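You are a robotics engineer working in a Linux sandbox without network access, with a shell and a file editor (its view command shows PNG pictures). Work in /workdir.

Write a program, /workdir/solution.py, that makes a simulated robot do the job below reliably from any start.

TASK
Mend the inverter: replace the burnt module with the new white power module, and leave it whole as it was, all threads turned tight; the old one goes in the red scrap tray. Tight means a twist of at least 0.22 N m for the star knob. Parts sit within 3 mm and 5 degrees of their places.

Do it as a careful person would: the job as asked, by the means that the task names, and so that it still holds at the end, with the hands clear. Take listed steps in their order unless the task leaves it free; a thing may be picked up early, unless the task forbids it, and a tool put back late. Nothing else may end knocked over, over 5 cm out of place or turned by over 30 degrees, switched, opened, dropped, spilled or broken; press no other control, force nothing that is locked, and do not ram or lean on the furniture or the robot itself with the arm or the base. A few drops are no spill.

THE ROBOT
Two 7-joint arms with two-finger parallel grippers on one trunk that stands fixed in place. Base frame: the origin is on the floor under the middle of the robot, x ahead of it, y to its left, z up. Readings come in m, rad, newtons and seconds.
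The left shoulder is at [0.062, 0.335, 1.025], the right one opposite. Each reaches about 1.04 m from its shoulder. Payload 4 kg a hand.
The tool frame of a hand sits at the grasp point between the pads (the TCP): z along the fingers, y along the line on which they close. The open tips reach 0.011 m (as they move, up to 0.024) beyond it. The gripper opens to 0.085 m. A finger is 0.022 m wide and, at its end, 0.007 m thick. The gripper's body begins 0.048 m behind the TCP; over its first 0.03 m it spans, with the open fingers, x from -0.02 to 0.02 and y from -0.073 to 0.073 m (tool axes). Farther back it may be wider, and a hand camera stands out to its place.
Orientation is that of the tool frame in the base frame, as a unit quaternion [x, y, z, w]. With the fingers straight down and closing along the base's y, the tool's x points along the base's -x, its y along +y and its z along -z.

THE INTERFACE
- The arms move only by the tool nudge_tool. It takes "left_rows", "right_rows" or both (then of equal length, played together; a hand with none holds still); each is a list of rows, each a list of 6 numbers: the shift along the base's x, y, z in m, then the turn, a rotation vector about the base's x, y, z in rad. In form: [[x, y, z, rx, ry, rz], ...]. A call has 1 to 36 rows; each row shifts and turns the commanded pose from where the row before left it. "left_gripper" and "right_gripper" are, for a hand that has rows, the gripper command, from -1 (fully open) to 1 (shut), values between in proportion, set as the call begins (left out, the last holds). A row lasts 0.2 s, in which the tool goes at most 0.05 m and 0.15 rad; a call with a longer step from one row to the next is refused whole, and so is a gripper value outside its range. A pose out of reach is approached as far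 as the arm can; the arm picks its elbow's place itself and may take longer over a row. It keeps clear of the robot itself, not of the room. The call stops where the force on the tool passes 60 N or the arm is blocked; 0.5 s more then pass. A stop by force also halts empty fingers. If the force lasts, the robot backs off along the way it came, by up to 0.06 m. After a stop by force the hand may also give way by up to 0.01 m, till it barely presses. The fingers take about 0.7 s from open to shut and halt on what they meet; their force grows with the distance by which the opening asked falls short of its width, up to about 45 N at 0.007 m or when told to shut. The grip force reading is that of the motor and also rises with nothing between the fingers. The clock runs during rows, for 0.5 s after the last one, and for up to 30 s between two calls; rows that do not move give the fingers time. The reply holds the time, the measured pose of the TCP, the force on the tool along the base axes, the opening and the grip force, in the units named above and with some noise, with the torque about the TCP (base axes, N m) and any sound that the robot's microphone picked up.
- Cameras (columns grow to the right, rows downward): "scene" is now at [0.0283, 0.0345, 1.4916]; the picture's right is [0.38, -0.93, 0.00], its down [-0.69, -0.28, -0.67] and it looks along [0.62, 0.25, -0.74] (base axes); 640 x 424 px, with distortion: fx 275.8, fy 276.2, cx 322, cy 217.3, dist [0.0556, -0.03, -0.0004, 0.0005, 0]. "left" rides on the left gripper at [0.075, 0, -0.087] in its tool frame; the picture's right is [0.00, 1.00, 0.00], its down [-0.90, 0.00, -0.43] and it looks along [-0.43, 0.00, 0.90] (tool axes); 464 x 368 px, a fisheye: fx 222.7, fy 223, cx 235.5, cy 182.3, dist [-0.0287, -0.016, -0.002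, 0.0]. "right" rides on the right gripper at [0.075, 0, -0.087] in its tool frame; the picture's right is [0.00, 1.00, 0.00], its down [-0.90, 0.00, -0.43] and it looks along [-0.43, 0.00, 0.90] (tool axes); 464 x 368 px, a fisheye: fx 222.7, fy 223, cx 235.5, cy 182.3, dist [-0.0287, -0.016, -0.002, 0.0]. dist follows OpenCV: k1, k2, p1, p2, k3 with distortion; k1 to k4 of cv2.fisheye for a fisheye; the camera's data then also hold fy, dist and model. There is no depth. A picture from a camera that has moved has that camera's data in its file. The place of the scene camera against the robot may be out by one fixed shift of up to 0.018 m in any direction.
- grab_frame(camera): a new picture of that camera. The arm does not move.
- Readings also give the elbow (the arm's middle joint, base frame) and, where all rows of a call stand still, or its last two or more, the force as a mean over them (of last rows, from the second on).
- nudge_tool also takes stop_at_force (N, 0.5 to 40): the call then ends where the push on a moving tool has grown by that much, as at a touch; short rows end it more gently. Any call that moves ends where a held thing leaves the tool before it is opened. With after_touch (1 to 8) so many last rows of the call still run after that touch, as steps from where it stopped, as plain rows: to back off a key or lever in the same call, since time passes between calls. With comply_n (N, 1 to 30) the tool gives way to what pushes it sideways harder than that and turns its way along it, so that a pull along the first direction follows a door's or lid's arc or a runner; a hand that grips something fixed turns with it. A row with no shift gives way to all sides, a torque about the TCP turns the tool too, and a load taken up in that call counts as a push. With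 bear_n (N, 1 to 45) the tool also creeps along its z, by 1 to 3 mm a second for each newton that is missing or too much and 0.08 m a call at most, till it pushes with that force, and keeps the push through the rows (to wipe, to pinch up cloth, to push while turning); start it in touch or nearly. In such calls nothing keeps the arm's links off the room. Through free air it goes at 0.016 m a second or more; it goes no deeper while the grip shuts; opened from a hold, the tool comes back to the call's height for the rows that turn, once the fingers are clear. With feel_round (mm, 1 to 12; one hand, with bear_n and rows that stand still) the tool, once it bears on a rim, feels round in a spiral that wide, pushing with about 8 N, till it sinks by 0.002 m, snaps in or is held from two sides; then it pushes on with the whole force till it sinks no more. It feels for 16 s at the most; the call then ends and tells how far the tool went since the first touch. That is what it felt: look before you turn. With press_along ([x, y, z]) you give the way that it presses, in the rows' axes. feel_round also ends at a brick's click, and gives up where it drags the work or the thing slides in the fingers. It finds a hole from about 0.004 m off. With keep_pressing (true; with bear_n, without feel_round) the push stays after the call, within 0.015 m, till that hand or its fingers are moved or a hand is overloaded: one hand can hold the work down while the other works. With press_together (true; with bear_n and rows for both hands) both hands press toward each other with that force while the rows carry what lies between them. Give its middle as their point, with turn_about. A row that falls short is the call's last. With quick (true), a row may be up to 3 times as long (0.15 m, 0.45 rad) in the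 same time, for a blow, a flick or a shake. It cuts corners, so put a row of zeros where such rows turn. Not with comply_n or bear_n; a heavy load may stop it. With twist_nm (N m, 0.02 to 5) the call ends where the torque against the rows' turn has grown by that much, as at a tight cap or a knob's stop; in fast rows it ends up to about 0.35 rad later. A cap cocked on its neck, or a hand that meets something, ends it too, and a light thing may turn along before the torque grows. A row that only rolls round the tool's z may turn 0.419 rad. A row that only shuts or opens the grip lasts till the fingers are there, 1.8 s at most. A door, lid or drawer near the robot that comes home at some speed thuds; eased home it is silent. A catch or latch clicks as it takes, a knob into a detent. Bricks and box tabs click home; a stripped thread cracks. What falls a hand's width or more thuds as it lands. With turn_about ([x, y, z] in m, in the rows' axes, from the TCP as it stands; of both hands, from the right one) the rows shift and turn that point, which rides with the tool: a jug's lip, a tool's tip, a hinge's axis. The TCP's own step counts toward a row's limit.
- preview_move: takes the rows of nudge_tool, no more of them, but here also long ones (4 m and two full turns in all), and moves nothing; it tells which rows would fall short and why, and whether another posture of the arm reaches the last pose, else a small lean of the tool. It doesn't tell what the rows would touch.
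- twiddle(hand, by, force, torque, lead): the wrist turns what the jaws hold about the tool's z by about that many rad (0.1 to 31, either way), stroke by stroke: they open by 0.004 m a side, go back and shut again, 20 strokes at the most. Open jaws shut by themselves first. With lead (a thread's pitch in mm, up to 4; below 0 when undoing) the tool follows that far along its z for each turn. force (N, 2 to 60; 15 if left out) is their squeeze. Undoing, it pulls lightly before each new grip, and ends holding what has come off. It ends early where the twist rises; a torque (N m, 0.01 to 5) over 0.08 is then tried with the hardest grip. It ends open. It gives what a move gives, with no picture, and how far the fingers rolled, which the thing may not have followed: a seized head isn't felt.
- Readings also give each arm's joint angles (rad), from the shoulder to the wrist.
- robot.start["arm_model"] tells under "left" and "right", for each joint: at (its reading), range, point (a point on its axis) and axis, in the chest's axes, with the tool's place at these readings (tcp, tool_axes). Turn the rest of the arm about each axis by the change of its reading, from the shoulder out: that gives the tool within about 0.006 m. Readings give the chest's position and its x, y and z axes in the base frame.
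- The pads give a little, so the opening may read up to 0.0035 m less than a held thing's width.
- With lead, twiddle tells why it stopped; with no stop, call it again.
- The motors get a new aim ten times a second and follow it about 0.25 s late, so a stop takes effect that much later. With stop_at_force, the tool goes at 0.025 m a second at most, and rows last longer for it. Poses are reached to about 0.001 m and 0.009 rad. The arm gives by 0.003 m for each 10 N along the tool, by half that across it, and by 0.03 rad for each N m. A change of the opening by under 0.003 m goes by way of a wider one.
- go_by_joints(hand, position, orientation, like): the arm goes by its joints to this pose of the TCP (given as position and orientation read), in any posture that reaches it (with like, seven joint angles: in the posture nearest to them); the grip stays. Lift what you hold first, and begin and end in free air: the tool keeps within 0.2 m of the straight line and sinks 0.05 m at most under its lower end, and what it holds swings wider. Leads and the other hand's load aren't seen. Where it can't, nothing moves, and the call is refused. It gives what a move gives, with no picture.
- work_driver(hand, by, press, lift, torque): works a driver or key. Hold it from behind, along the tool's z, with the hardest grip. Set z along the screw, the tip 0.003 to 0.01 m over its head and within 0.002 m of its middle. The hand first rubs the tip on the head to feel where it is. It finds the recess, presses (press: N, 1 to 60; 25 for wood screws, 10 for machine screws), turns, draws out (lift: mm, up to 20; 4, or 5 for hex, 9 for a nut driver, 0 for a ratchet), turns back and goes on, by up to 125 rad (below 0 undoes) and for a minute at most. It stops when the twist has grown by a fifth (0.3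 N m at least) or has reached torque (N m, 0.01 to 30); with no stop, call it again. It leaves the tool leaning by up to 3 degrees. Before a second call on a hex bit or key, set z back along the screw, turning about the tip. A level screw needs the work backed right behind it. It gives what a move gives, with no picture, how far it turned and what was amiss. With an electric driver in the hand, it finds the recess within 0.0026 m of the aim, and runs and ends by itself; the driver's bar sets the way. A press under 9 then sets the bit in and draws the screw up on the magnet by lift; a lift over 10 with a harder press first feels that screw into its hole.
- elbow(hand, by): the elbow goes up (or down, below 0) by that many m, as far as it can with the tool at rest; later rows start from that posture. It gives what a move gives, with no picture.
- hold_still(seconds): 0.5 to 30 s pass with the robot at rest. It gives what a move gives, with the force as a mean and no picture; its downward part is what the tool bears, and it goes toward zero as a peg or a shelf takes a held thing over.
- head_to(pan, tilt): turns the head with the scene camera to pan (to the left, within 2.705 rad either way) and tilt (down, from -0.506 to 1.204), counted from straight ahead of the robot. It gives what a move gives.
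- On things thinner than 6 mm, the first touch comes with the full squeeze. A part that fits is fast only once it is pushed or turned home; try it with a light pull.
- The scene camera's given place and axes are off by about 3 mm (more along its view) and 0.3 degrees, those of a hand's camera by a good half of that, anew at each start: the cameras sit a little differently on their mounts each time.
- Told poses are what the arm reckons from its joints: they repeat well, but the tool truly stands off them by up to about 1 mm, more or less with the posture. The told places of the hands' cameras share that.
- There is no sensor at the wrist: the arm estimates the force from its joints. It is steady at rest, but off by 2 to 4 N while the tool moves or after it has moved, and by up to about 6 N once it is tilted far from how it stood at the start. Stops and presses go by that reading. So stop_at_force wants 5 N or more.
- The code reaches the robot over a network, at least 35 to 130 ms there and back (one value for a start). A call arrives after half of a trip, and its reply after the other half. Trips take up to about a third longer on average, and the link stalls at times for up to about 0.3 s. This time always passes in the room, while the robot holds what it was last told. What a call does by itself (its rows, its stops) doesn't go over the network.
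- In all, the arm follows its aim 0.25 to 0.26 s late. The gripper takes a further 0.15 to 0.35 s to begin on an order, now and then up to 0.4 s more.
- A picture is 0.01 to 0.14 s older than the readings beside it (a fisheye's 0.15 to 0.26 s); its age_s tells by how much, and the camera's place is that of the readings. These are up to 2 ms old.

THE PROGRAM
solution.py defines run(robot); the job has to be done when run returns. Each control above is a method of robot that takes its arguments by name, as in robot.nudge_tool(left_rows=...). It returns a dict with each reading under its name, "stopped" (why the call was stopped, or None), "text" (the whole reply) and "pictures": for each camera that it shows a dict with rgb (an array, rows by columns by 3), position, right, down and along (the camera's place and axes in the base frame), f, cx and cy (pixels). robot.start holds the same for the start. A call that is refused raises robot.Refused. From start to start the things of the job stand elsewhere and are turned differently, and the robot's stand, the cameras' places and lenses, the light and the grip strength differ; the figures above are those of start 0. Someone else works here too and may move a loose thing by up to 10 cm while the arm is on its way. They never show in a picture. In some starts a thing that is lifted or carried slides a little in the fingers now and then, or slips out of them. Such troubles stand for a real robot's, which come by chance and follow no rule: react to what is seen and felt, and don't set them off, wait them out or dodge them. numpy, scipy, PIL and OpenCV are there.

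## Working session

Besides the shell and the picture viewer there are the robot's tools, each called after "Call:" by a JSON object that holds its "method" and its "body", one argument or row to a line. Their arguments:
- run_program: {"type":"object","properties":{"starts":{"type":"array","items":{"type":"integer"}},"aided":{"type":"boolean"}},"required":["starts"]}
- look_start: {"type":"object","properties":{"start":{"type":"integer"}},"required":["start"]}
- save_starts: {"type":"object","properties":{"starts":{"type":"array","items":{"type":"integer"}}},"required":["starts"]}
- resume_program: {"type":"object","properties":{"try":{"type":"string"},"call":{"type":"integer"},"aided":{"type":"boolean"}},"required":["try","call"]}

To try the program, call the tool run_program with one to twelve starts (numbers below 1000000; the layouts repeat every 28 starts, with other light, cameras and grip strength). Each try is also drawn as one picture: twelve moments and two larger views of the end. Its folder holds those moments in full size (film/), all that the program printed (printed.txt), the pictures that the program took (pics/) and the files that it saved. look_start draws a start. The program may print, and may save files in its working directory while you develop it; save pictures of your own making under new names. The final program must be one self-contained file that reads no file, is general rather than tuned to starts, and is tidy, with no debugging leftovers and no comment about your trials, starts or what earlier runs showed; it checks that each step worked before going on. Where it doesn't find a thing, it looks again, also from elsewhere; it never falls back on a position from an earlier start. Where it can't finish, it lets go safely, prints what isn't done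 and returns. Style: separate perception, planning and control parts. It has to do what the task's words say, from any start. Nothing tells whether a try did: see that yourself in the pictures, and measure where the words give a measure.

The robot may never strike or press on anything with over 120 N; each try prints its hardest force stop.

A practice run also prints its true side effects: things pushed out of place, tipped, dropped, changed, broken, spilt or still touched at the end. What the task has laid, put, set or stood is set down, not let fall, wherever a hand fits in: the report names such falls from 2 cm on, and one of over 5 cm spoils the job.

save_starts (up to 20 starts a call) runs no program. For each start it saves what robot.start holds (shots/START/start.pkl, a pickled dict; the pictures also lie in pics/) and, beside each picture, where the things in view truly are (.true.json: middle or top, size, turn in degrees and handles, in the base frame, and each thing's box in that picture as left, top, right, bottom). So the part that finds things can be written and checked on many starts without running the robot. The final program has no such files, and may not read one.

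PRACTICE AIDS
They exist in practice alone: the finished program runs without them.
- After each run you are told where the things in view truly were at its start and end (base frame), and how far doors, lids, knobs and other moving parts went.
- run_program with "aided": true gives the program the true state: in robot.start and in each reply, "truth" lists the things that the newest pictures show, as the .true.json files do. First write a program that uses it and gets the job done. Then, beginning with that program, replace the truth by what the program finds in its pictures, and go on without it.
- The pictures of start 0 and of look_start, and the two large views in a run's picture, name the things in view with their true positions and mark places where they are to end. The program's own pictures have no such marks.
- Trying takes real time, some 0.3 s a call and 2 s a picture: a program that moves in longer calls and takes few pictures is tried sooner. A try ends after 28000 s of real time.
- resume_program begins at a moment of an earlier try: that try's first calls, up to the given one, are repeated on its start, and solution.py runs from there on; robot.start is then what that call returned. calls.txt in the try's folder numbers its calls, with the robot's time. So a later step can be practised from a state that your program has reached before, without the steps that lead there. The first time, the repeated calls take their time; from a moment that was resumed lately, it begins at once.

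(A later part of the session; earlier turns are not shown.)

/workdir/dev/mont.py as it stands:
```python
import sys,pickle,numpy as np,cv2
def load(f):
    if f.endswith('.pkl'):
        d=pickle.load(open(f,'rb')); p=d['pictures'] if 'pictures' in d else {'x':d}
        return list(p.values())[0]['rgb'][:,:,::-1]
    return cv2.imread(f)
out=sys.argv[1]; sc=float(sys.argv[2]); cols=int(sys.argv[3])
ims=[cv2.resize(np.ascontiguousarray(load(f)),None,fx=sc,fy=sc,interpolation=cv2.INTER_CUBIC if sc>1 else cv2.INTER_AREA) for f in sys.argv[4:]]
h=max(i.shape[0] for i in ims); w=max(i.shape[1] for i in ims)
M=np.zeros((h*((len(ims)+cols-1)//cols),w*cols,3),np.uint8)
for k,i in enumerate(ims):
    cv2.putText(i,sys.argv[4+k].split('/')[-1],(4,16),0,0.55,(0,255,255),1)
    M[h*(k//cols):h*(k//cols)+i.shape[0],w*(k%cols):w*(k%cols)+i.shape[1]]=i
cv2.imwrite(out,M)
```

```bash
cd /workdir
python3 -c "
import pickle,numpy as np
from scipy.spatial.transform import Rotation as R
np.set_printoptions(precision=4,suppress=True,linewidth=200)
for s in range(40):
    d=pickle.load(open(f'shots/{s}/start.pkl','rb')); p=d['pictures']['left']
    T=R.from_quat(d['left_orientation']).inv()
    if s<14 or d['left_joint angles'][6]>-2 or abs(d['left_joint angles'][2])>1.2: print(s,d['left_joint angles'],d['left_elbow'],T.apply(p['position']-d['left_position']),T.apply(p['along']),p['f'],p['cx'],p['cy'],p['rgb'].shape[:2])
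"; cd runs; python3 ../dev/mont.py /tmp/m.png 1.0 4 014_start2/v0.pkl 014_start2/v1.pkl 014_start2/v2.pkl 014_start2/v5.pkl 014_start23/v0.pkl 014_start23/v1.pkl 014_start23/v2.pkl 014_start23/v5.pkl 014_start9/v0.pkl 014_start9/v1.pkl 014_start9/v4.pkl 014_start9/m1.pkl
```

```text
0 [0.436, 0.325, 0.942, 1.6, -0.267, 1.353, -2.602] [0.19, 0.278, 1.422] [ 0.0757 -0.001  -0.0876] [-0.4309 -0.001   0.9024] 222.7 235.5 182.3 (368, 464)
1 [-0.023, 0.326, 0.707, 1.344, -0.211, 1.546, -2.433] [0.1991, 0.34, 1.422] [ 0.0757 -0.0009 -0.0874] [-0.4299  0.0003  0.9029] 222.7 235.5 182.3 (368, 464)
2 [0.173, 0.398, 0.667, 1.581, -0.255, 1.253, -2.606] [0.225, 0.308, 1.4109] [ 0.0752 -0.0004 -0.0878] [-0.4293  0.0003  0.9031] 222.7 235.5 182.3 (368, 464)
3 [2.087, -0.798, 1.19, 1.646, 0.747, 1.782, 2.297] [0.215, 0.583, 1.323] [ 0.0753 -0.0004 -0.0877] [-0.4287  0.0005  0.9035] 222.7 235.5 182.3 (368, 464)
4 [0.108, 0.272, 0.475, 1.642, -0.129, 1.258, -2.749] [0.1762, 0.3229, 1.429] [ 0.0749  0.0006 -0.0875] [-0.4308  0.0014  0.9025] 222.7 235.5 182.3 (368, 464)
5 [0.478, 0.271, 1.082, 1.518, -0.239, 1.496, -2.536] [0.169, 0.2838, 1.429] [ 0.0749  0.0008 -0.0877] [-0.431   0.0002  0.9024] 222.7 235.5 182.3 (368, 464)
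6 [0.112, 0.145, 0.653, 1.541, -0.089, 1.485, -2.597] [0.125, 0.329, 1.441] [ 0.0745 -0.0006 -0.0878] [-0.4307  0.0016  0.9025] 222.7 235.5 182.3 (368, 464)
7 [0.469, 0.447, 1.098, 1.538, -0.405, 1.4, -2.485] [0.2309, 0.2531, 1.4019] [ 0.0746 -0.0009 -0.0875] [-0.4296  0.0012  0.903 ] 222.7 235.5 182.3 (368, 464)
8 [0.291, 0.33, 0.744, 1.541, -0.227, 1.358, -2.669] [0.1969, 0.2962, 1.4211] [ 0.0746 -0.0006 -0.0875] [-0.4299 -0.      0.9028] 222.7 235.5 182.3 (368, 464)
9 [0.134, 0.187, 0.56, 1.515, -0.099, 1.47, -2.712] [0.142, 0.3253, 1.438] [ 0.0756  0.0003 -0.0875] [-0.4301  0.0003  0.9028] 222.7 235.5 182.3 (368, 464)
10 [-0.023, 0.569, 0.684, 1.337, -0.358, 1.356, -2.438] [0.29, 0.342, 1.3769] [ 0.0757  0.0001 -0.0874] [-0.4313 -0.0008  0.9022] 222.7 235.5 182.3 (368, 464)
11 [0.037, 0.593, 0.778, 1.262, -0.407, 1.443, -2.438] [0.2989, 0.3279, 1.3711] [ 0.0758 -0.0001 -0.0877] [-0.4313  0.0017  0.9022] 222.7 235.5 182.3 (368, 464)
12 [0.15, 0.26, 0.489, 1.401, -0.12, 1.51, -2.808] [0.171, 0.319, 1.431] [ 0.0747 -0.0006 -0.0876] [-0.4301  0.0008  0.9028] 222.7 235.5 182.3 (368, 464)
13 [0.415, 0.539, 1.112, 1.424, -0.482, 1.47, -2.457] [0.2661, 0.2488, 1.3828] [ 0.0749  0.0003 -0.0877] [-0.4305  0.0005  0.9026] 222.7 235.5 182.3 (368, 464)
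26 [-1.059, 0.627, -1.752, 1.552, 0.621, 1.693, 2.492] [0.168, 0.547, 1.3691] [ 0.0745 -0.0006 -0.0876] [-0.4304  0.0016  0.9026] 222.7 235.5 182.3 (368, 464)
27 [0.532, 0.499, 1.281, 1.463, -0.478, 1.529, -2.41] [0.2428, 0.233, 1.391] [ 0.0753 -0.0005 -0.0877] [-0.4304  0.0018  0.9026] 222.7 235.5 182.3 (368, 464)
31 [0.55, 0.525, 1.25, 1.525, -0.501, 1.449, -2.423] [0.25, 0.2251, 1.3859] [ 0.0754  0.0003 -0.0877] [-0.4313  0.0007  0.9022] 222.7 235.5 182.3 (368, 464)
```

View /tmp/m.png

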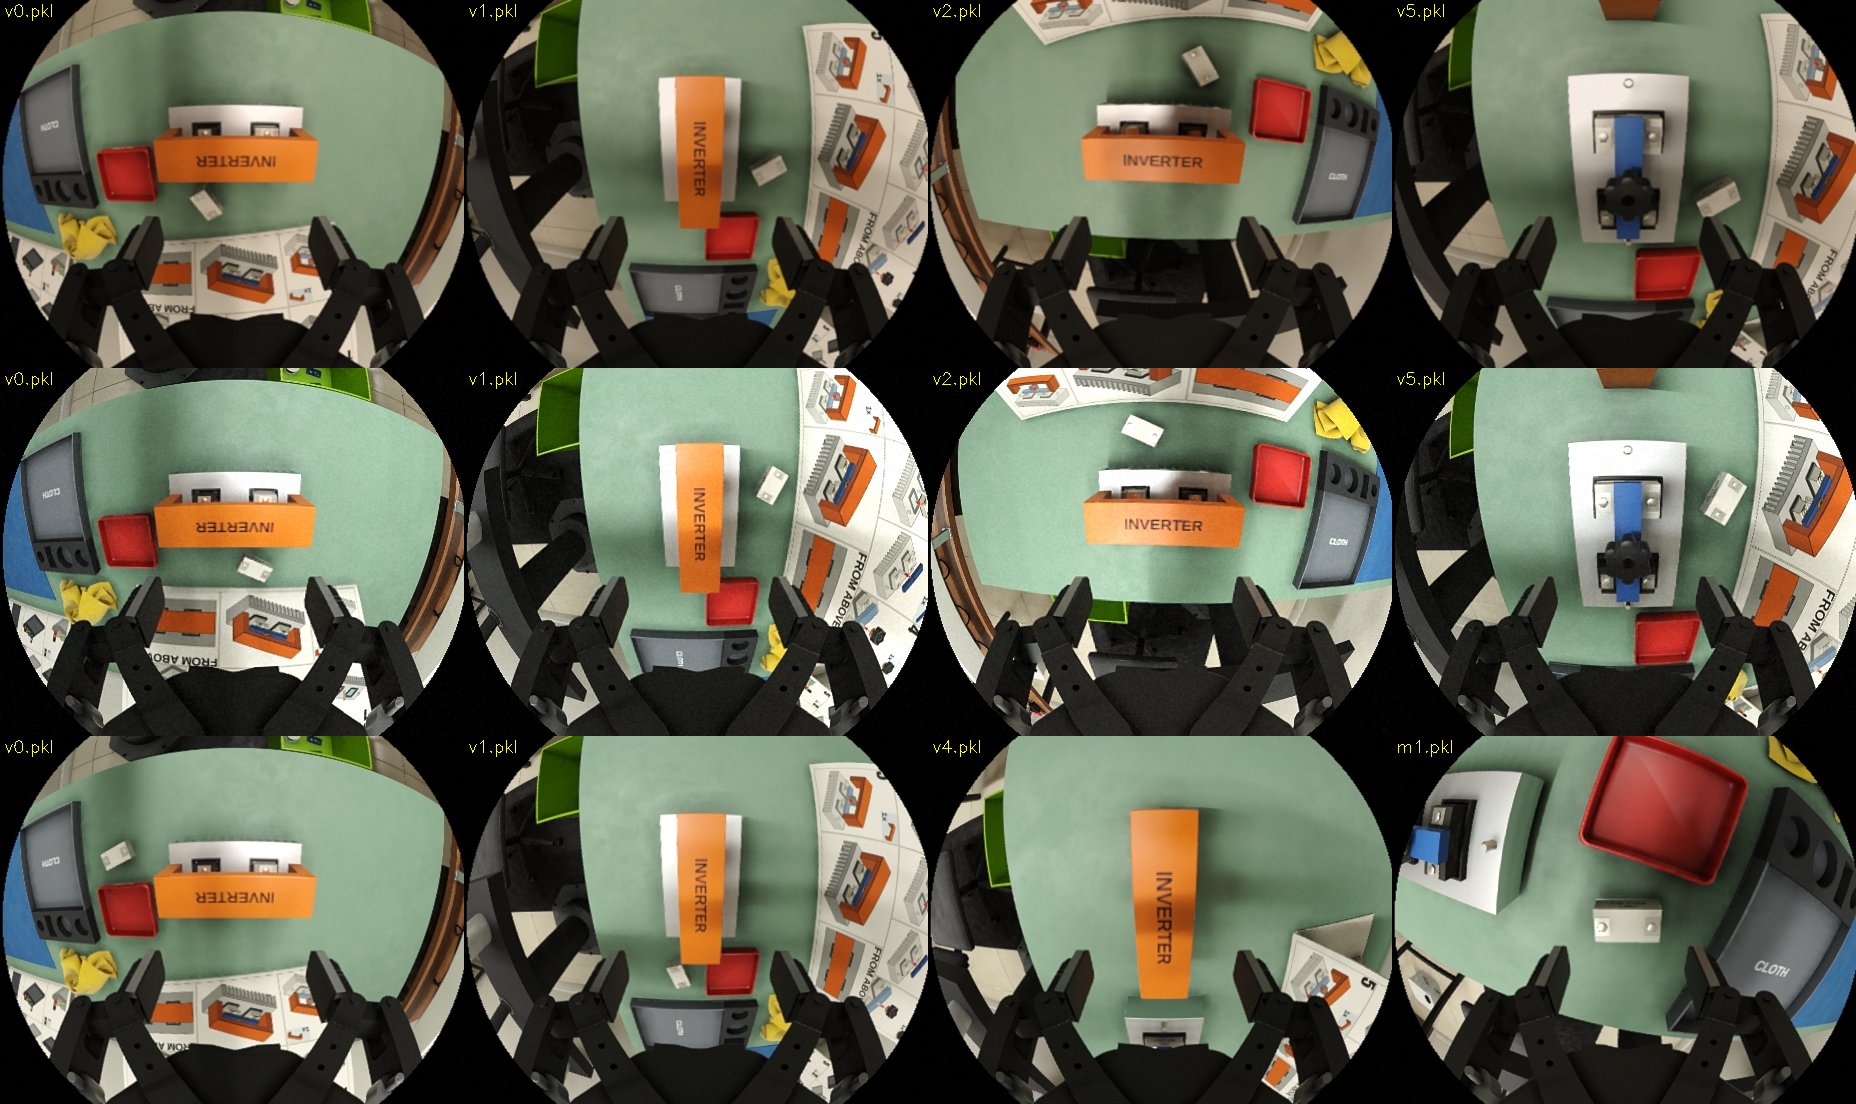

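```bash
cd /workdir; cat > dev/p1_geometry.py <<'E'
"""Mend the inverter: swap the burnt power module for the new one and put all back together.

The file has five parts: geometry, perception, planning, control and the job itself.
All lengths are in m and all angles in rad. A pose is a 4 x 4 matrix in the base frame.
"""
from dataclasses import dataclass, field

import cv2
import numpy as np
from scipy import ndimage
from scipy.spatial.transform import Rotation

# ======================================================================================
# Geometry: poses, and the shapes of the parts and of the hand
# ======================================================================================

X, Y, Z = np.eye(3)


def pose(position=(0, 0, 0), turn=(0, 0, 0)):
    """The pose with this position and this rotation vector."""
    result = np.eye(4)
    result[:3, :3] = Rotation.from_rotvec(turn).as_matrix()
    result[:3, 3] = position
    return result


def inverse(frame):
    return np.linalg.inv(frame)


def apply(frame, points):
    return np.asarray(points) @ frame[:3, :3].T + frame[:3, 3]


def raised(frame, height):
    return pose(height * Z) @ frame


def yaw_of(frame):
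    return np.arctan2(frame[1, 0], frame[0, 0])


def tilt_of(frame):
    return np.arccos(np.clip(frame[2, 2], -1, 1))


def turn_between(first, second):
    """The rotation vector, in base axes, that turns the first pose into the second."""
    return Rotation.from_matrix(second[:3, :3] @ first[:3, :3].T).as_rotvec()


def distance(first, second):
    return np.linalg.norm(first[:3, 3] - second[:3, 3])


def wrapped(angle):
    return (angle + np.pi) % (2 * np.pi) - np.pi


def fingers_down(position, yaw):
    """The tool pose with the fingers straight down; at yaw 0 they close along the base's y."""
    return pose(position, yaw * Z) @ pose(turn=np.pi * Y)


def subdivided(corners, step):
    """A closed polygon with extra corners, so that no side is longer than step."""
    corners = np.asarray(corners, float)
    sides = zip(corners, np.roll(corners, -1, axis=0))
    return np.vstack([np.linspace(a, b, int(np.ceil(np.linalg.norm(b - a) / step)), endpoint=False)
                      for a, b in sides])


class Prism:
    """A convex outline in the xy plane (counter-clockwise), drawn out from z = low to high."""

    def __init__(self, outline, low, high):
        outline = np.asarray(outline, float)
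        count = len(outline)
        bottom = np.column_stack([outline, np.full(count, low)])
        top = np.column_stack([outline, np.full(count, high)])
        along = np.roll(bottom, -1, axis=0) - bottom
        sides = np.cross(along, Z) / np.linalg.norm(along, axis=1, keepdims=True)
        self.corners = np.vstack([bottom, top])
        self.normals = np.vstack([sides, -Z, Z])
        self.offsets = np.r_[np.sum(sides * bottom, axis=1), -low, high]
        self.faces, self.edges = [bottom, top], []
        for i in range(count):
            j = (i + 1) % count
            self.faces.insert(i, np.array([bottom[i], bottom[j], top[j], top[i]]))
            self.edges += [(bottom[i], bottom[j], i, count), (top[i], top[j], i, count + 1),
                           (bottom[j], top[j], i, j)]
        self.faces = [subdivided(face, 0.012) for face in self.faces]

    def gap(self, points):
        """About how far the points lie outside the prism (below 0: inside)."""
        return np.max(points @ self.normals.T - self.offsets, axis=-1)

    def hides(self, eye, points, depth=0.0003):
        """Which of the lines from the eye to the points pass through the prism."""
        room = self.offsets - depth - self.normals @ eye
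        rate = (points - eye) @ self.normals.T
        reach = room / np.where(np.abs(rate) < 1e-12, 1e-12, rate)
        enter = np.max(np.where(rate < 0, reach, 0), axis=1)
        leave = np.min(np.where(rate >= 0, reach, 1), axis=1)
        return np.maximum(enter, 0) < np.minimum(leave, 1)


def block(x, y, z):
    """A box given by its spans along the three axes."""
    (x0, x1), (y0, y1) = sorted(x), sorted(y)
    return Prism([(x0, y0), (x1, y0), (x1, y1), (x0, y1)], *sorted(z))


def slab(length, width, low, high, x=0.0):
    return block((x - length / 2, x + length / 2), (-width / 2, width / 2), (low, high))


def rod(radius, low, high, x=0.0, y=0.0, sides=12):
    angles = np.arange(sides) * 2 * np.pi / sides
    return Prism(np.column_stack([x + radius * np.cos(angles), y + radius * np.sin(angles)]), low, high)
E
cat > dev/data.py <<'E'
import pickle,json,numpy as np,cv2,glob
from scipy.spatial.transform import Rotation
np.set_printoptions(precision=4,suppress=True,linewidth=170)
def load(run,name):
    return pickle.load(open(f'/workdir/runs/{run}/{name}.pkl','rb'))
def toolof(st):
    T=np.eye(4); T[:3,:3]=Rotation.from_quat(st['left_orientation']).as_matrix(); T[:3,3]=st['left_position']; return T
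E
python3 - <<'E'
import sys; sys.path.insert(0,'dev')
from data import *
out=[]
for r,n in [('014_start9','v1'),('014_start23','v4'),('014_start2','v2')]:
    p=load(r,n)['pictures']['left']['rgb']
    c=np.hstack([p[195:305,95:180],p[195:305,295:380]]).astype(float)
    c=255*(c/255)**0.6
    out.append(cv2.resize(c.astype(np.uint8),None,fx=3.5,fy=3.5,interpolation=cv2.INTER_CUBIC))
cv2.imwrite('/tmp/m.png',np.hstack(out)[:,:,::-1])
E
```

```text
(no output)
```

View /tmp/m.png

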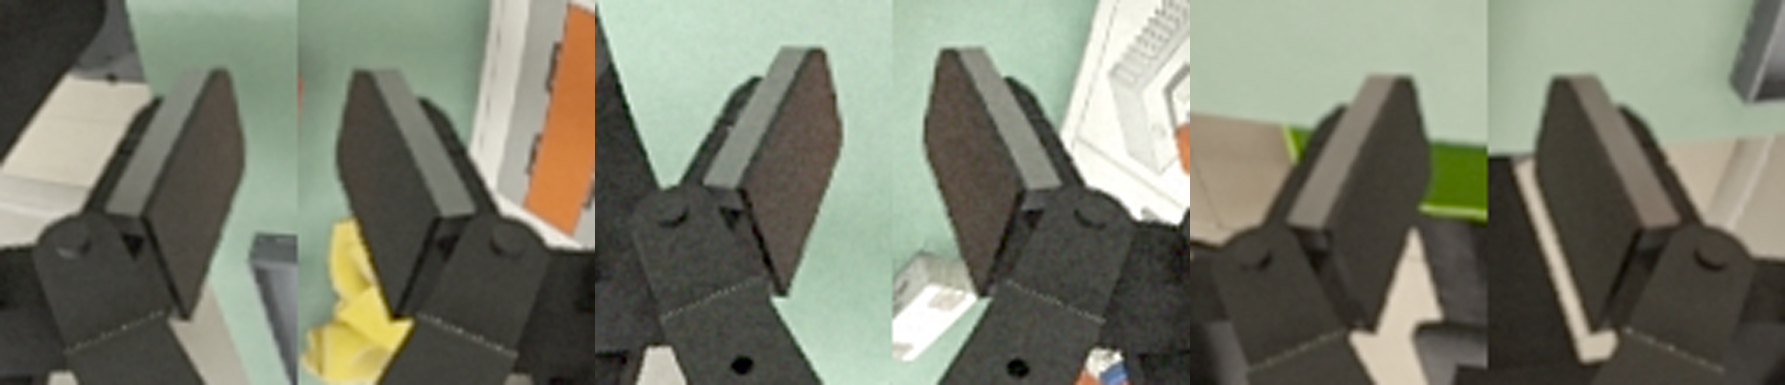

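```bash
cd /workdir && ls -la && ls dev runs && cat dev/p1_geometry.py && cat dev/lib.py dev/data.py dev/mont.py; nproc; free -g
```

```text
total 40
drwxr-xr-x  7 agent agent 4096 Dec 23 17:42 .
drwxr-xr-x 22 root  root  4096 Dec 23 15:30 ..
drwxr-xr-x  2 agent agent 4096 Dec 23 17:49 dev
drwxr-xr-x  2 agent agent 4096 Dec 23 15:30 pics
drwxr-xr-x 21 agent agent 4096 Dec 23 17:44 runs
drwxr-xr-x 42 agent agent 4096 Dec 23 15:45 shots
-rw-r--r--  1 agent agent 4937 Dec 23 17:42 solution.py
drwxr-xr-x  3 agent agent 4096 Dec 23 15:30 start0
dev:
data.py
lib.py
mont.py
p1_geometry.py

runs:
002_start1
004_start0
005_start0
006_start0
007_start0
008_start0
009_start0
010_start0
011_start0
012_start0
013_start0
014_start1
014_start11
014_start2
014_start23
014_start3
014_start5
014_start7
014_start9
"""Mend the inverter: swap the burnt power module for the new one and put all back together.

The file has five parts: geometry, perception, planning, control and the job itself.
All lengths are in m and all angles in rad. A pose is a 4 x 4 matrix in the base frame.
"""
from dataclasses import dataclass, field

import cv2
import numpy as np
from scipy import ndimage
from scipy.spatial.transform import Rotation

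# ======================================================================================
# Geometry: poses, and the shapes of the parts and of the hand
# ======================================================================================

X, Y, Z = np.eye(3)


def pose(position=(0, 0, 0), turn=(0, 0, 0)):
    """The pose with this position and this rotation vector."""
    result = np.eye(4)
    result[:3, :3] = Rotation.from_rotvec(turn).as_matrix()
    result[:3, 3] = position
    return result


def inverse(frame):
    return np.linalg.inv(frame)


def apply(frame, points):
    return np.asarray(points) @ frame[:3, :3].T + frame[:3, 3]


def raised(frame, height):
    return pose(height * Z) @ frame


def yaw_of(frame):
    return np.arctan2(frame[1, 0], frame[0, 0])


def tilt_of(frame):
    return np.arccos(np.clip(frame[2, 2], -1, 1))


def turn_between(first, second):
    """The rotation vector, in base axes, that turns the first pose into the second."""
    return Rotation.from_matrix(second[:3, :3] @ first[:3, :3].T).as_rotvec()


def distance(first, second):
    return np.linalg.norm(first[:3, 3] - second[:3, 3])


def wrapped(angle):
    return (angle + np.pi) % (2 * np.pi) - np.pi


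def fingers_down(position, yaw):
    """The tool pose with the fingers straight down; at yaw 0 they close along the base's y."""
    return pose(position, yaw * Z) @ pose(turn=np.pi * Y)


def subdivided(corners, step):
    """A closed polygon with extra corners, so that no side is longer than step."""
    corners = np.asarray(corners, float)
    sides = zip(corners, np.roll(corners, -1, axis=0))
    return np.vstack([np.linspace(a, b, int(np.ceil(np.linalg.norm(b - a) / step)), endpoint=False)
                      for a, b in sides])


class Prism:
    """A convex outline in the xy plane (counter-clockwise), drawn out from z = low to high."""

    def __init__(self, outline, low, high):
        outline = np.asarray(outline, float)
        count = len(outline)
        bottom = np.column_stack([outline, np.full(count, low)])
        top = np.column_stack([outline, np.full(count, high)])
        along = np.roll(bottom, -1, axis=0) - bottom
        sides = np.cross(along, Z) / np.linalg.norm(along, axis=1, keepdims=True)
        self.corners = np.vstack([bottom, top])
        self.normals = np.vstack([sides, -Z, Z])
        self.offsets = np.r_[np.sum(sides * bottom, axis=1), -low, high]
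        self.faces, self.edges = [bottom, top], []
        for i in range(count):
            j = (i + 1) % count
            self.faces.insert(i, np.array([bottom[i], bottom[j], top[j], top[i]]))
            self.edges += [(bottom[i], bottom[j], i, count), (top[i], top[j], i, count + 1),
                           (bottom[j], top[j], i, j)]
        self.faces = [subdivided(face, 0.012) for face in self.faces]

    def gap(self, points):
        """About how far the points lie outside the prism (below 0: inside)."""
        return np.max(points @ self.normals.T - self.offsets, axis=-1)

    def hides(self, eye, points, depth=0.0003):
        """Which of the lines from the eye to the points pass through the prism."""
        room = self.offsets - depth - self.normals @ eye
        rate = (points - eye) @ self.normals.T
        reach = room / np.where(np.abs(rate) < 1e-12, 1e-12, rate)
        enter = np.max(np.where(rate < 0, reach, 0), axis=1)
        leave = np.min(np.where(rate >= 0, reach, 1), axis=1)
        return np.maximum(enter, 0) < np.minimum(leave, 1)


def block(x, y, z):
    """A box given by its spans along the three axes."""
    (x0, x1), (y0, y1) = sorted(x), sorted(y)
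    return Prism([(x0, y0), (x1, y0), (x1, y1), (x0, y1)], *sorted(z))


def slab(length, width, low, high, x=0.0):
    return block((x - length / 2, x + length / 2), (-width / 2, width / 2), (low, high))


def rod(radius, low, high, x=0.0, y=0.0, sides=12):
    angles = np.arange(sides) * 2 * np.pi / sides
    return Prism(np.column_stack([x + radius * np.cos(angles), y + radius * np.sin(angles)]), low, high)
import numpy as np, pickle
from scipy.spatial.transform import Rotation as Rot
DOWN = Rot.from_quat([0,1,0,0])
def ori(yaw=0, pitch=0, roll=0):
    return Rot.from_euler('z',yaw,degrees=True)*Rot.from_euler('y',pitch,degrees=True)*Rot.from_euler('x',roll,degrees=True)*DOWN
class H:
    def __init__(s, robot, hand='left'):
        s.r=robot; s.h=hand; s.last=robot.start; s.n=0
        s.p=np.array(s.last[hand+'_position']); s.R=Rot.from_quat(s.last[hand+'_orientation'])
    def sync(s):
        s.p=np.array(s.last[s.h+'_position']); s.R=Rot.from_quat(s.last[s.h+'_orientation'])
    def show(s,tag=''):
        d=s.last; h=s.h
        e=(Rot.from_quat(d[h+'_orientation'])*DOWN.inv()).as_rotvec()
        print(tag,'t',d['t'],'p',d[h+'_position'],'rv',np.round(np.degrees(e),1),'F',d[h+'_wrist_force'],'T',d[h+'_ft_torque'],'w',d[h+'_gripper_width'],'gf',d[h+'_gripper_force'],'stop',d['stopped'],'pics',list(d.get('pictures',{})))
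    def go(s,p=None,R=None,step=0.04,grip=None,extra=0,tag='',**kw):
        p=s.p if p is None else np.array(p,float); R=s.R if R is None else R
        d=p-s.p; rv=(R*s.R.inv()).as_rotvec()
        n=int(max(1,np.ceil(np.linalg.norm(d)/step),np.ceil(np.linalg.norm(rv)/0.14)))
        rows=[list(map(float,np.r_[d/n,rv/n]))]*n+[[0]*6]*extra
        a={s.h+'_rows':rows}
        if grip is not None: a[s.h+'_gripper']=grip
        s.last=s.r.nudge_tool(**a,**kw)
        s.p=p; s.R=R
        if s.last['stopped']: s.sync()
        s.show(tag); return s.last
    def pic(s,name,cam=None):
        cam=cam or s.h
        d=s.r.grab_frame(camera=cam)
        pickle.dump(d,open(name+'.pkl','wb'))
        return d
def gcmd(w): return float(np.clip(1-2*w/0.085,-1,1))
def truth(d,names=None):
    for t in d.get('truth',[]) if isinstance(d.get('truth'),list) else [d.get('truth')]:
        print('   T',t)
def tw(h,**k):
    h.last=h.r.twiddle(hand=h.h,**k); h.sync(); h.show('TW '+str(k))
    print('   ',[l for l in h.last['text'].split('\n') if not l.startswith(('left_','right_','chest','head','t:'))], h.last['left_joint angles'])
def tk(d,*names):
    for t in d.get('truth',[]):
        if any(n in t['name'] for n in names): print('   T',t['name'],t.get('centre',t.get('top')),t.get('yaw'),t.get('tilt'),t.get('foot_top_z'))
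def extra(h):
    print('     ',[l for l in h.last['text'].split('\n') if not l.startswith(('left_','right_','chest','head','t:','left joints','right joints'))])
def settle(h,p,R,n=3):
    for i in range(n):
        h.sync(); h.go(p,R,extra=1,tag='  settle')
import pickle,json,numpy as np,cv2,glob
from scipy.spatial.transform import Rotation
np.set_printoptions(precision=4,suppress=True,linewidth=170)
def load(run,name):
    return pickle.load(open(f'/workdir/runs/{run}/{name}.pkl','rb'))
def toolof(st):
    T=np.eye(4); T[:3,:3]=Rotation.from_quat(st['left_orientation']).as_matrix(); T[:3,3]=st['left_position']; return T
import sys,pickle,numpy as np,cv2
def load(f):
    if f.endswith('.pkl'):
        d=pickle.load(open(f,'rb')); p=d['pictures'] if 'pictures' in d else {'x':d}
        return list(p.values())[0]['rgb'][:,:,::-1]
    return cv2.imread(f)
out=sys.argv[1]; sc=float(sys.argv[2]); cols=int(sys.argv[3])
ims=[cv2.resize(np.ascontiguousarray(load(f)),None,fx=sc,fy=sc,interpolation=cv2.INTER_CUBIC if sc>1 else cv2.INTER_AREA) for f in sys.argv[4:]]
h=max(i.shape[0] for i in ims); w=max(i.shape[1] for i in ims)
M=np.zeros((h*((len(ims)+cols-1)//cols),w*cols,3),np.uint8)
for k,i in enumerate(ims):
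    cv2.putText(i,sys.argv[4+k].split('/')[-1],(4,16),0,0.55,(0,255,255),1)
    M[h*(k//cols):h*(k//cols)+i.shape[0],w*(k%cols):w*(k%cols)+i.shape[1]]=i
cv2.imwrite(out,M)
2
               total        used        free      shared  buff/cache   available
Mem:               3           0           3           0           0           3
Swap:              0           0           0
```

```bash
cd /workdir && cat solution.py && cat shots/0/pics/*scene*.true.json | head -150; python3 -c "import cv2, scipy, numpy; print(cv2.__version__, scipy.__version__, numpy.__version__)"; python3 --version
```

```text
import numpy as np, pickle
from scipy.spatial.transform import Rotation as Rot
DOWN = Rot.from_quat([0,1,0,0])
def ori(yaw=0, pitch=0, roll=0):
    return Rot.from_euler('z',yaw,degrees=True)*Rot.from_euler('y',pitch,degrees=True)*Rot.from_euler('x',roll,degrees=True)*DOWN
class H:
    def __init__(s, robot, hand='left'):
        s.r=robot; s.h=hand; s.last=robot.start; s.n=0
        s.p=np.array(s.last[hand+'_position']); s.R=Rot.from_quat(s.last[hand+'_orientation'])
    def sync(s):
        s.p=np.array(s.last[s.h+'_position']); s.R=Rot.from_quat(s.last[s.h+'_orientation'])
    def show(s,tag=''):
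        d=s.last; h=s.h
        e=(Rot.from_quat(d[h+'_orientation'])*DOWN.inv()).as_rotvec()
        print(tag,'t',d['t'],'p',d[h+'_position'],'rv',np.round(np.degrees(e),1),'F',d[h+'_wrist_force'],'T',d[h+'_ft_torque'],'w',d[h+'_gripper_width'],'gf',d[h+'_gripper_force'],'stop',d['stopped'],'pics',list(d.get('pictures',{})))
    def go(s,p=None,R=None,step=0.04,grip=None,extra=0,tag='',**kw):
        p=s.p if p is None else np.array(p,float); R=s.R if R is None else R
        d=p-s.p; rv=(R*s.R.inv()).as_rotvec()
        n=int(max(1,np.ceil(np.linalg.norm(d)/step),np.ceil(np.linalg.norm(rv)/0.14)))
        rows=[list(map(float,np.r_[d/n,rv/n]))]*n+[[0]*6]*extra
        a={s.h+'_rows':rows}
        if grip is not None: a[s.h+'_gripper']=grip
        s.last=s.r.nudge_tool(**a,**kw)
        s.p=p; s.R=R
        if s.last['stopped']: s.sync()
        s.show(tag); return s.last
    def pic(s,name,cam=None):
        cam=cam or s.h
        d=s.r.grab_frame(camera=cam)
        pickle.dump(d,open(name+'.pkl','wb'))
        return d
def gcmd(w): return float(np.clip(1-2*w/0.085,-1,1))
def truth(d,names=None):
    for t in d.get('truth',[]) if isinstance(d.get('truth'),list) else [d.get('truth')]:
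        print('   T',t)
def tw(h,**k):
    h.last=h.r.twiddle(hand=h.h,**k); h.sync(); h.show('TW '+str(k))
    print('   ',[l for l in h.last['text'].split('\n') if not l.startswith(('left_','right_','chest','head','t:'))], h.last['left_joint angles'])
def tk(d,*names):
    for t in d.get('truth',[]):
        if any(n in t['name'] for n in names): print('   T',t['name'],t.get('centre',t.get('top')),t.get('yaw'),t.get('tilt'),t.get('foot_top_z'))
def extra(h):
    print('     ',[l for l in h.last['text'].split('\n') if not l.startswith(('left_','right_','chest','head','t:','left joints','right joints'))])
def settle(h,p,R,n=3):
    for i in range(n):
        h.sync(); h.go(p,R,extra=1,tag='  settle')
def find(d,name,low=False):
    c=[t for t in d.get('truth',[]) if name in t['name'] and 'centre' in t and (not low or t['centre'][2]<0.78)]
    return c[0] if c else None
def run(robot):
    h=H(robot); S=robot.start
    g=find(S,'guard'); cx,cy=g['centre'][:2]
    d=np.array([0.33,-0.30,1.08])-S['right_position']
    robot.nudge_tool(right_rows=[list(map(float,np.r_[d/9,0,0,0]))]*9)
    def pic(n,cam=None):
        d=h.r.grab_frame(camera=cam or 'left'); d['state']=h.last and {k:v for k,v in h.last.items() if k.startswith('left_')}
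        pickle.dump(d,open(n+'.pkl','wb')); return d
    def inhand(tag,name):
        d=pic(tag)
        c=[t for t in d['truth'] if name in t['name'] and 'centre' in t]
        p=np.array(h.last['left_position']); c.sort(key=lambda t:np.linalg.norm(t['centre']-p))
        if c: print('INHAND',tag,np.round(Rot.from_quat(h.last['left_orientation']).inv().apply(c[0]['centre']-p)*1e3,1),c[0]['yaw'],c[0]['tilt'],c[0]['centre'],h.last['left_gripper_width'],h.last['stopped'])
    pic('s0','scene')
    h.go([cx,cy,0.97],ori(0),extra=1); d=pic('v0'); m=find(d,'white',True)
    h.go([cx,cy,0.97],ori(-90),extra=1); d=pic('v1'); m=find(d,'white',True) or m
    h.go([cx,cy,0.97],ori(-178),extra=1); d=pic('v2'); m=find(d,'white',True) or m
    h.go([cx,cy,0.89],ori(-90),extra=1); d=pic('v3'); cx,cy=find(d,'guard')['centre'][:2]
    h.go([cx,cy,0.838],step=0.02); h.go(grip=1); inhand('g0','guard')
    h.go([cx,cy,0.853],step=0.004); h.go([cx,cy,0.915],extra=1); inhand('g1','guard')
    h.go([cx,cy+0.23,0.915],extra=1); inhand('g2','guard')
    h.go([cx,cy+0.23,0.81],extra=1); inhand('g3','guard')
    h.go([cx,cy+0.23,0.785],step=0.004,stop_at_force=6); h.go(grip=-1)
    h.go([cx,cy+0.23,0.87],extra=1); pic('v4')
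    h.go([cx,cy,0.88],extra=1); d=pic('v5'); m=find(d,'white',True) or m
    if m is None or m['centre'][0]>0.7: return
    yaw=(m['yaw']+180)%180-180; x,y=m['centre'][:2]
    h.go([x,y,0.88],ori(yaw),grip=gcmd(0.07),extra=1); d=pic('m0'); m2=find(d,'white',True); print(m,m2)
    if m2: x,y=m2['centre'][:2]; yaw=(m2['yaw']+180)%180-180
    h.go([x,y,0.82],ori(yaw),extra=1); pic('m1')
    h.go([x,y,0.769],step=0.01,stop_at_force=15); h.go(grip=1); inhand('m2','white')
    h.go([x,y,0.88],extra=1); inhand('m3','white')
    h.go([0.56,cy+0.15,0.88],ori(-90),extra=1); inhand('m4','white')
    h.go([0.56,cy+0.15,0.79],extra=1); inhand('m5','white')
{"time_s": 0.0, "things": [{"name": "white power module", "centre": [0.665, 0.371, 0.795], "size": [0.028, 0.05, 0.025], "yaw": -90.0, "tilt": 0, "foot_top_z": [0.783, 0.808], "box": [294, 198, 305, 206]}, {"name": "white power module", "centre": [0.522, 0.328, 0.752], "size": [0.028, 0.05, 0.025], "yaw": -31.0, "tilt": 0, "foot_top_z": [0.74, 0.765], "box": [288, 231, 304, 248]}, {"name": "blue clamp bar", "centre": [0.665, 0.335, 0.81], "size": [0.104, 0.02, 0.01], "yaw": -90.0, "tilt": 0, "foot_top_z": [0.805, 0.815], "box": [296, 195, 325, 206]}, {"name": "orange finger guard", "centre": [0.665, 0.335, 0.816], "size": [0.168, 0.046, 0.065], "yaw": -90.0, "tilt": 0, "foot_top_z": [0.783, 0.848], "box": [285, 180, 335, 215]}, {"name": "burnt module", "centre": [0.665, 0.299, 0.795], "size": [0.028, 0.05, 0.025], "yaw": -90.0, "tilt": 0, "foot_top_z": [0.783, 0.808], "box": [314, 203, 325, 211]}, {"name": "red scrap tray", "top": [0.681, 0.162, 0.744], "size": [0.092, 0.082], "yaw": -147.0}, {"name": "finned heat sink", "centre": [0.665, 0.335, 0.783], "size": [0.17, 0.1, 0.087], "yaw": -90.0, "tilt": 0, "foot_top_z": [0.74, 0.827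], "box": [284, 196, 338, 228]}, {"name": "grey caddy", "centre": [0.651, -0.025, 0.753], "size": [0.196, 0.264, 0.026], "yaw": -90.0, "tilt": 0, "foot_top_z": [0.74, 0.766], "box": [369, 217, 445, 289]}]}4.12.0 1.16.1 2.3.5
Python 3.13.15
```

```bash
cd /workdir && python3 dev/mont.py /tmp/m1.png 1 3 runs/014_start1/v0.pkl runs/014_start1/v1.pkl runs/014_start1/v2.pkl runs/014_start1/v3.pkl runs/014_start1/g1.pkl runs/014_start1/v5.pkl runs/014_start1/m0.pkl runs/014_start1/m1.pkl runs/014_start1/m3.pkl; python3 - <<'E'
import pickle
d=pickle.load(open('/workdir/runs/014_start1/v0.pkl','rb'))
print(d.keys()); p=d['pictures']['left']; print({k:(v if k!='rgb' else v.shape) for k,v in p.items()}); print(d['state']); print(d['text']); 
for t in d['truth']: print(t)
s=pickle.load(open('/workdir/shots/1/start.pkl','rb')); print(s.keys()); print(s['arm_model']['left']); print({k:v for k,v in s['pictures']['scene'].items() if k!='rgb'})
E
```

```text
dict_keys(['stopped', 'text', 'taken', 'truth', 'pictures', 'state'])
{'position': array([0.5891, 0.3349, 1.0573]), 'right': array([1.9e-03, 1.0e+00, 6.0e-04]), 'down': array([ 0.9032, -0.0021,  0.4292]), 'along': array([ 4.292e-01, -3.000e-04, -9.032e-01]), 'f': 222.7, 'cx': 235.5, 'cy': 182.3, 'fy': 223.0, 'dist': array([-0.0287, -0.016 , -0.002 ,  0.    ]), 'model': 'fisheye', 'age_s': 0.249, 'rgb': (368, 464, 3)}
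{'left_position': [0.6648, 0.3353, 0.9699], 'left_orientation': [0.001, 1.0, 0.0, 0.0], 'left_wrist_force': [0.6, -1.1, -0.5], 'left_ft_torque': [0.27, -0.01, 0.21], 'left_gripper_width': 0.0851, 'left_gripper_force': 0.0, 'left_joint angles': [0.232, 0.808, 0.586, 0.962, -0.414, 1.471, -2.897], 'left_elbow': [0.36, 0.2659, 1.313]}
taken
{'name': 'white power module', 'centre': [0.665, 0.371, 0.795], 'size': [0.028, 0.05, 0.025], 'yaw': -90.0, 'tilt': 0, 'foot_top_z': [0.783, 0.808]}
{'name': 'white power module', 'centre': [0.524, 0.215, 0.752], 'size': [0.028, 0.05, 0.025], 'yaw': 118.0, 'tilt': 0, 'foot_top_z': [0.74, 0.765]}
{'name': 'blue clamp bar', 'centre': [0.665, 0.335, 0.81], 'size': [0.104, 0.02, 0.01], 'yaw': -90.0, 'tilt': 0, 'foot_top_z': [0.805, 0.815]}
{'name': 'orange finger guard', 'centre': [0.665, 0.335, 0.816], 'size': [0.168, 0.046, 0.065], 'yaw': -90.0, 'tilt': 0, 'foot_top_z': [0.783, 0.848]}
{'name': 'burnt module', 'centre': [0.665, 0.299, 0.795], 'size': [0.028, 0.05, 0.025], 'yaw': -90.0, 'tilt': 0, 'foot_top_z': [0.783, 0.808]}
{'name': 'red scrap tray', 'top': [0.634, 0.144, 0.744], 'size': [0.092, 0.082], 'yaw': -99.0}
{'name': 'finned heat sink', 'centre': [0.665, 0.335, 0.783], 'size': [0.17, 0.1, 0.087], 'yaw': -90.0, 'tilt': 0, 'foot_top_z': [0.74, 0.827]}
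{'name': 'leaflet', 'centre': [0.896, 0.364, 0.873], 'size': [0.42, 0.193, 0.265], 'yaw': -73.0, 'tilt': 0, 'foot_top_z': [0.74, 1.005]}
{'name': 'red scrap tray', 'centre': [0.634, 0.144, 0.751], 'size': [0.1, 0.09, 0.022], 'yaw': -99.0, 'tilt': 0, 'foot_top_z': [0.74, 0.762]}
{'name': 'grey caddy', 'centre': [0.651, -0.025, 0.753], 'size': [0.196, 0.264, 0.026], 'yaw': -90.0, 'tilt': 0, 'foot_top_z': [0.74, 0.766]}
{'name': 'yellow cloth', 'centre': [0.868, -0.003, 0.761], 'corners': [[0.826, -0.077, 0.744], [0.919, -0.067, 0.763], [0.872, 0.089, 0.754], [0.809, 0.088, 0.745]], 'top_z': 0.802, 'own_corners': [[0.853, 0.016, 0.741], [0.877, -0.101, 0.742], [0.818, 0.025, 0.768], [0.836, 0.089, 0.741]], 'lies_open': 0.2}
dict_keys(['stopped', 'text', 't', 'left_position', 'left_orientation', 'left_wrist_force', 'left_ft_torque', 'left_gripper_width', 'left_gripper_force', 'left_joint angles', 'left_elbow', 'right_position', 'right_orientation', 'right_wrist_force', 'right_ft_torque', 'right_gripper_width', 'right_gripper_force', 'right_joint angles', 'right_elbow', 'chest position', 'chest axes', 'head pan, tilt', 'pictures', 'arm_model'])
{'at': [-0.02234, 0.3269, 0.70756, 1.34303, -0.21049, 1.54601, -2.43264], 'range': [[-3.05433, 3.05433], [-2.19911, 2.19911], [-3.05433, 3.05433], [0.03491, 2.53073], [-3.05433, 3.05433], [-2.04204, 2.04204], [-3.05433, 3.05433]], 'point': [[0.06, 0.33, -0.1284], [0.0599, 0.3354, 0.0], [0.1273, 0.3433, 0.1992], [0.1989, 0.34, 0.3971], [0.3612, 0.4708, 0.3908], [0.4417, 0.5395, 0.3883], [0.442, 0.5394, 0.2208]], 'axis': [[0.0, 0.0, -1.0], [-0.0223, 0.9998, 0.0], [0.321, 0.0071, 0.947], [-0.6323, 0.7461, 0.2087], [0.7594, 0.6502, -0.024], [-0.6504, 0.7596, -0.0002], [0.0008, 0.0004, -1.0]], 'slides': [False, False, False, False, False, False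, False], 'tcp': [0.4421, 0.5395, 0.0788], 'tool_axes': [[-1.0, 0.0008, -0.0008], [0.0008, 1.0, 0.0004], [0.0008, 0.0004, -1.0]]}
{'position': array([0.0288, 0.0298, 1.4899]), 'right': array([ 0.3315, -0.9435,  0.    ]), 'down': array([-0.7106, -0.2497, -0.6578]), 'along': array([ 0.6206,  0.2181, -0.7532]), 'f': 293.1, 'cx': 322.0, 'cy': 217.3, 'fy': 293.5, 'dist': array([ 0.0556, -0.03  , -0.0004,  0.0005,  0.    ]), 'model': 'radial', 'age_s': 0.029}
```

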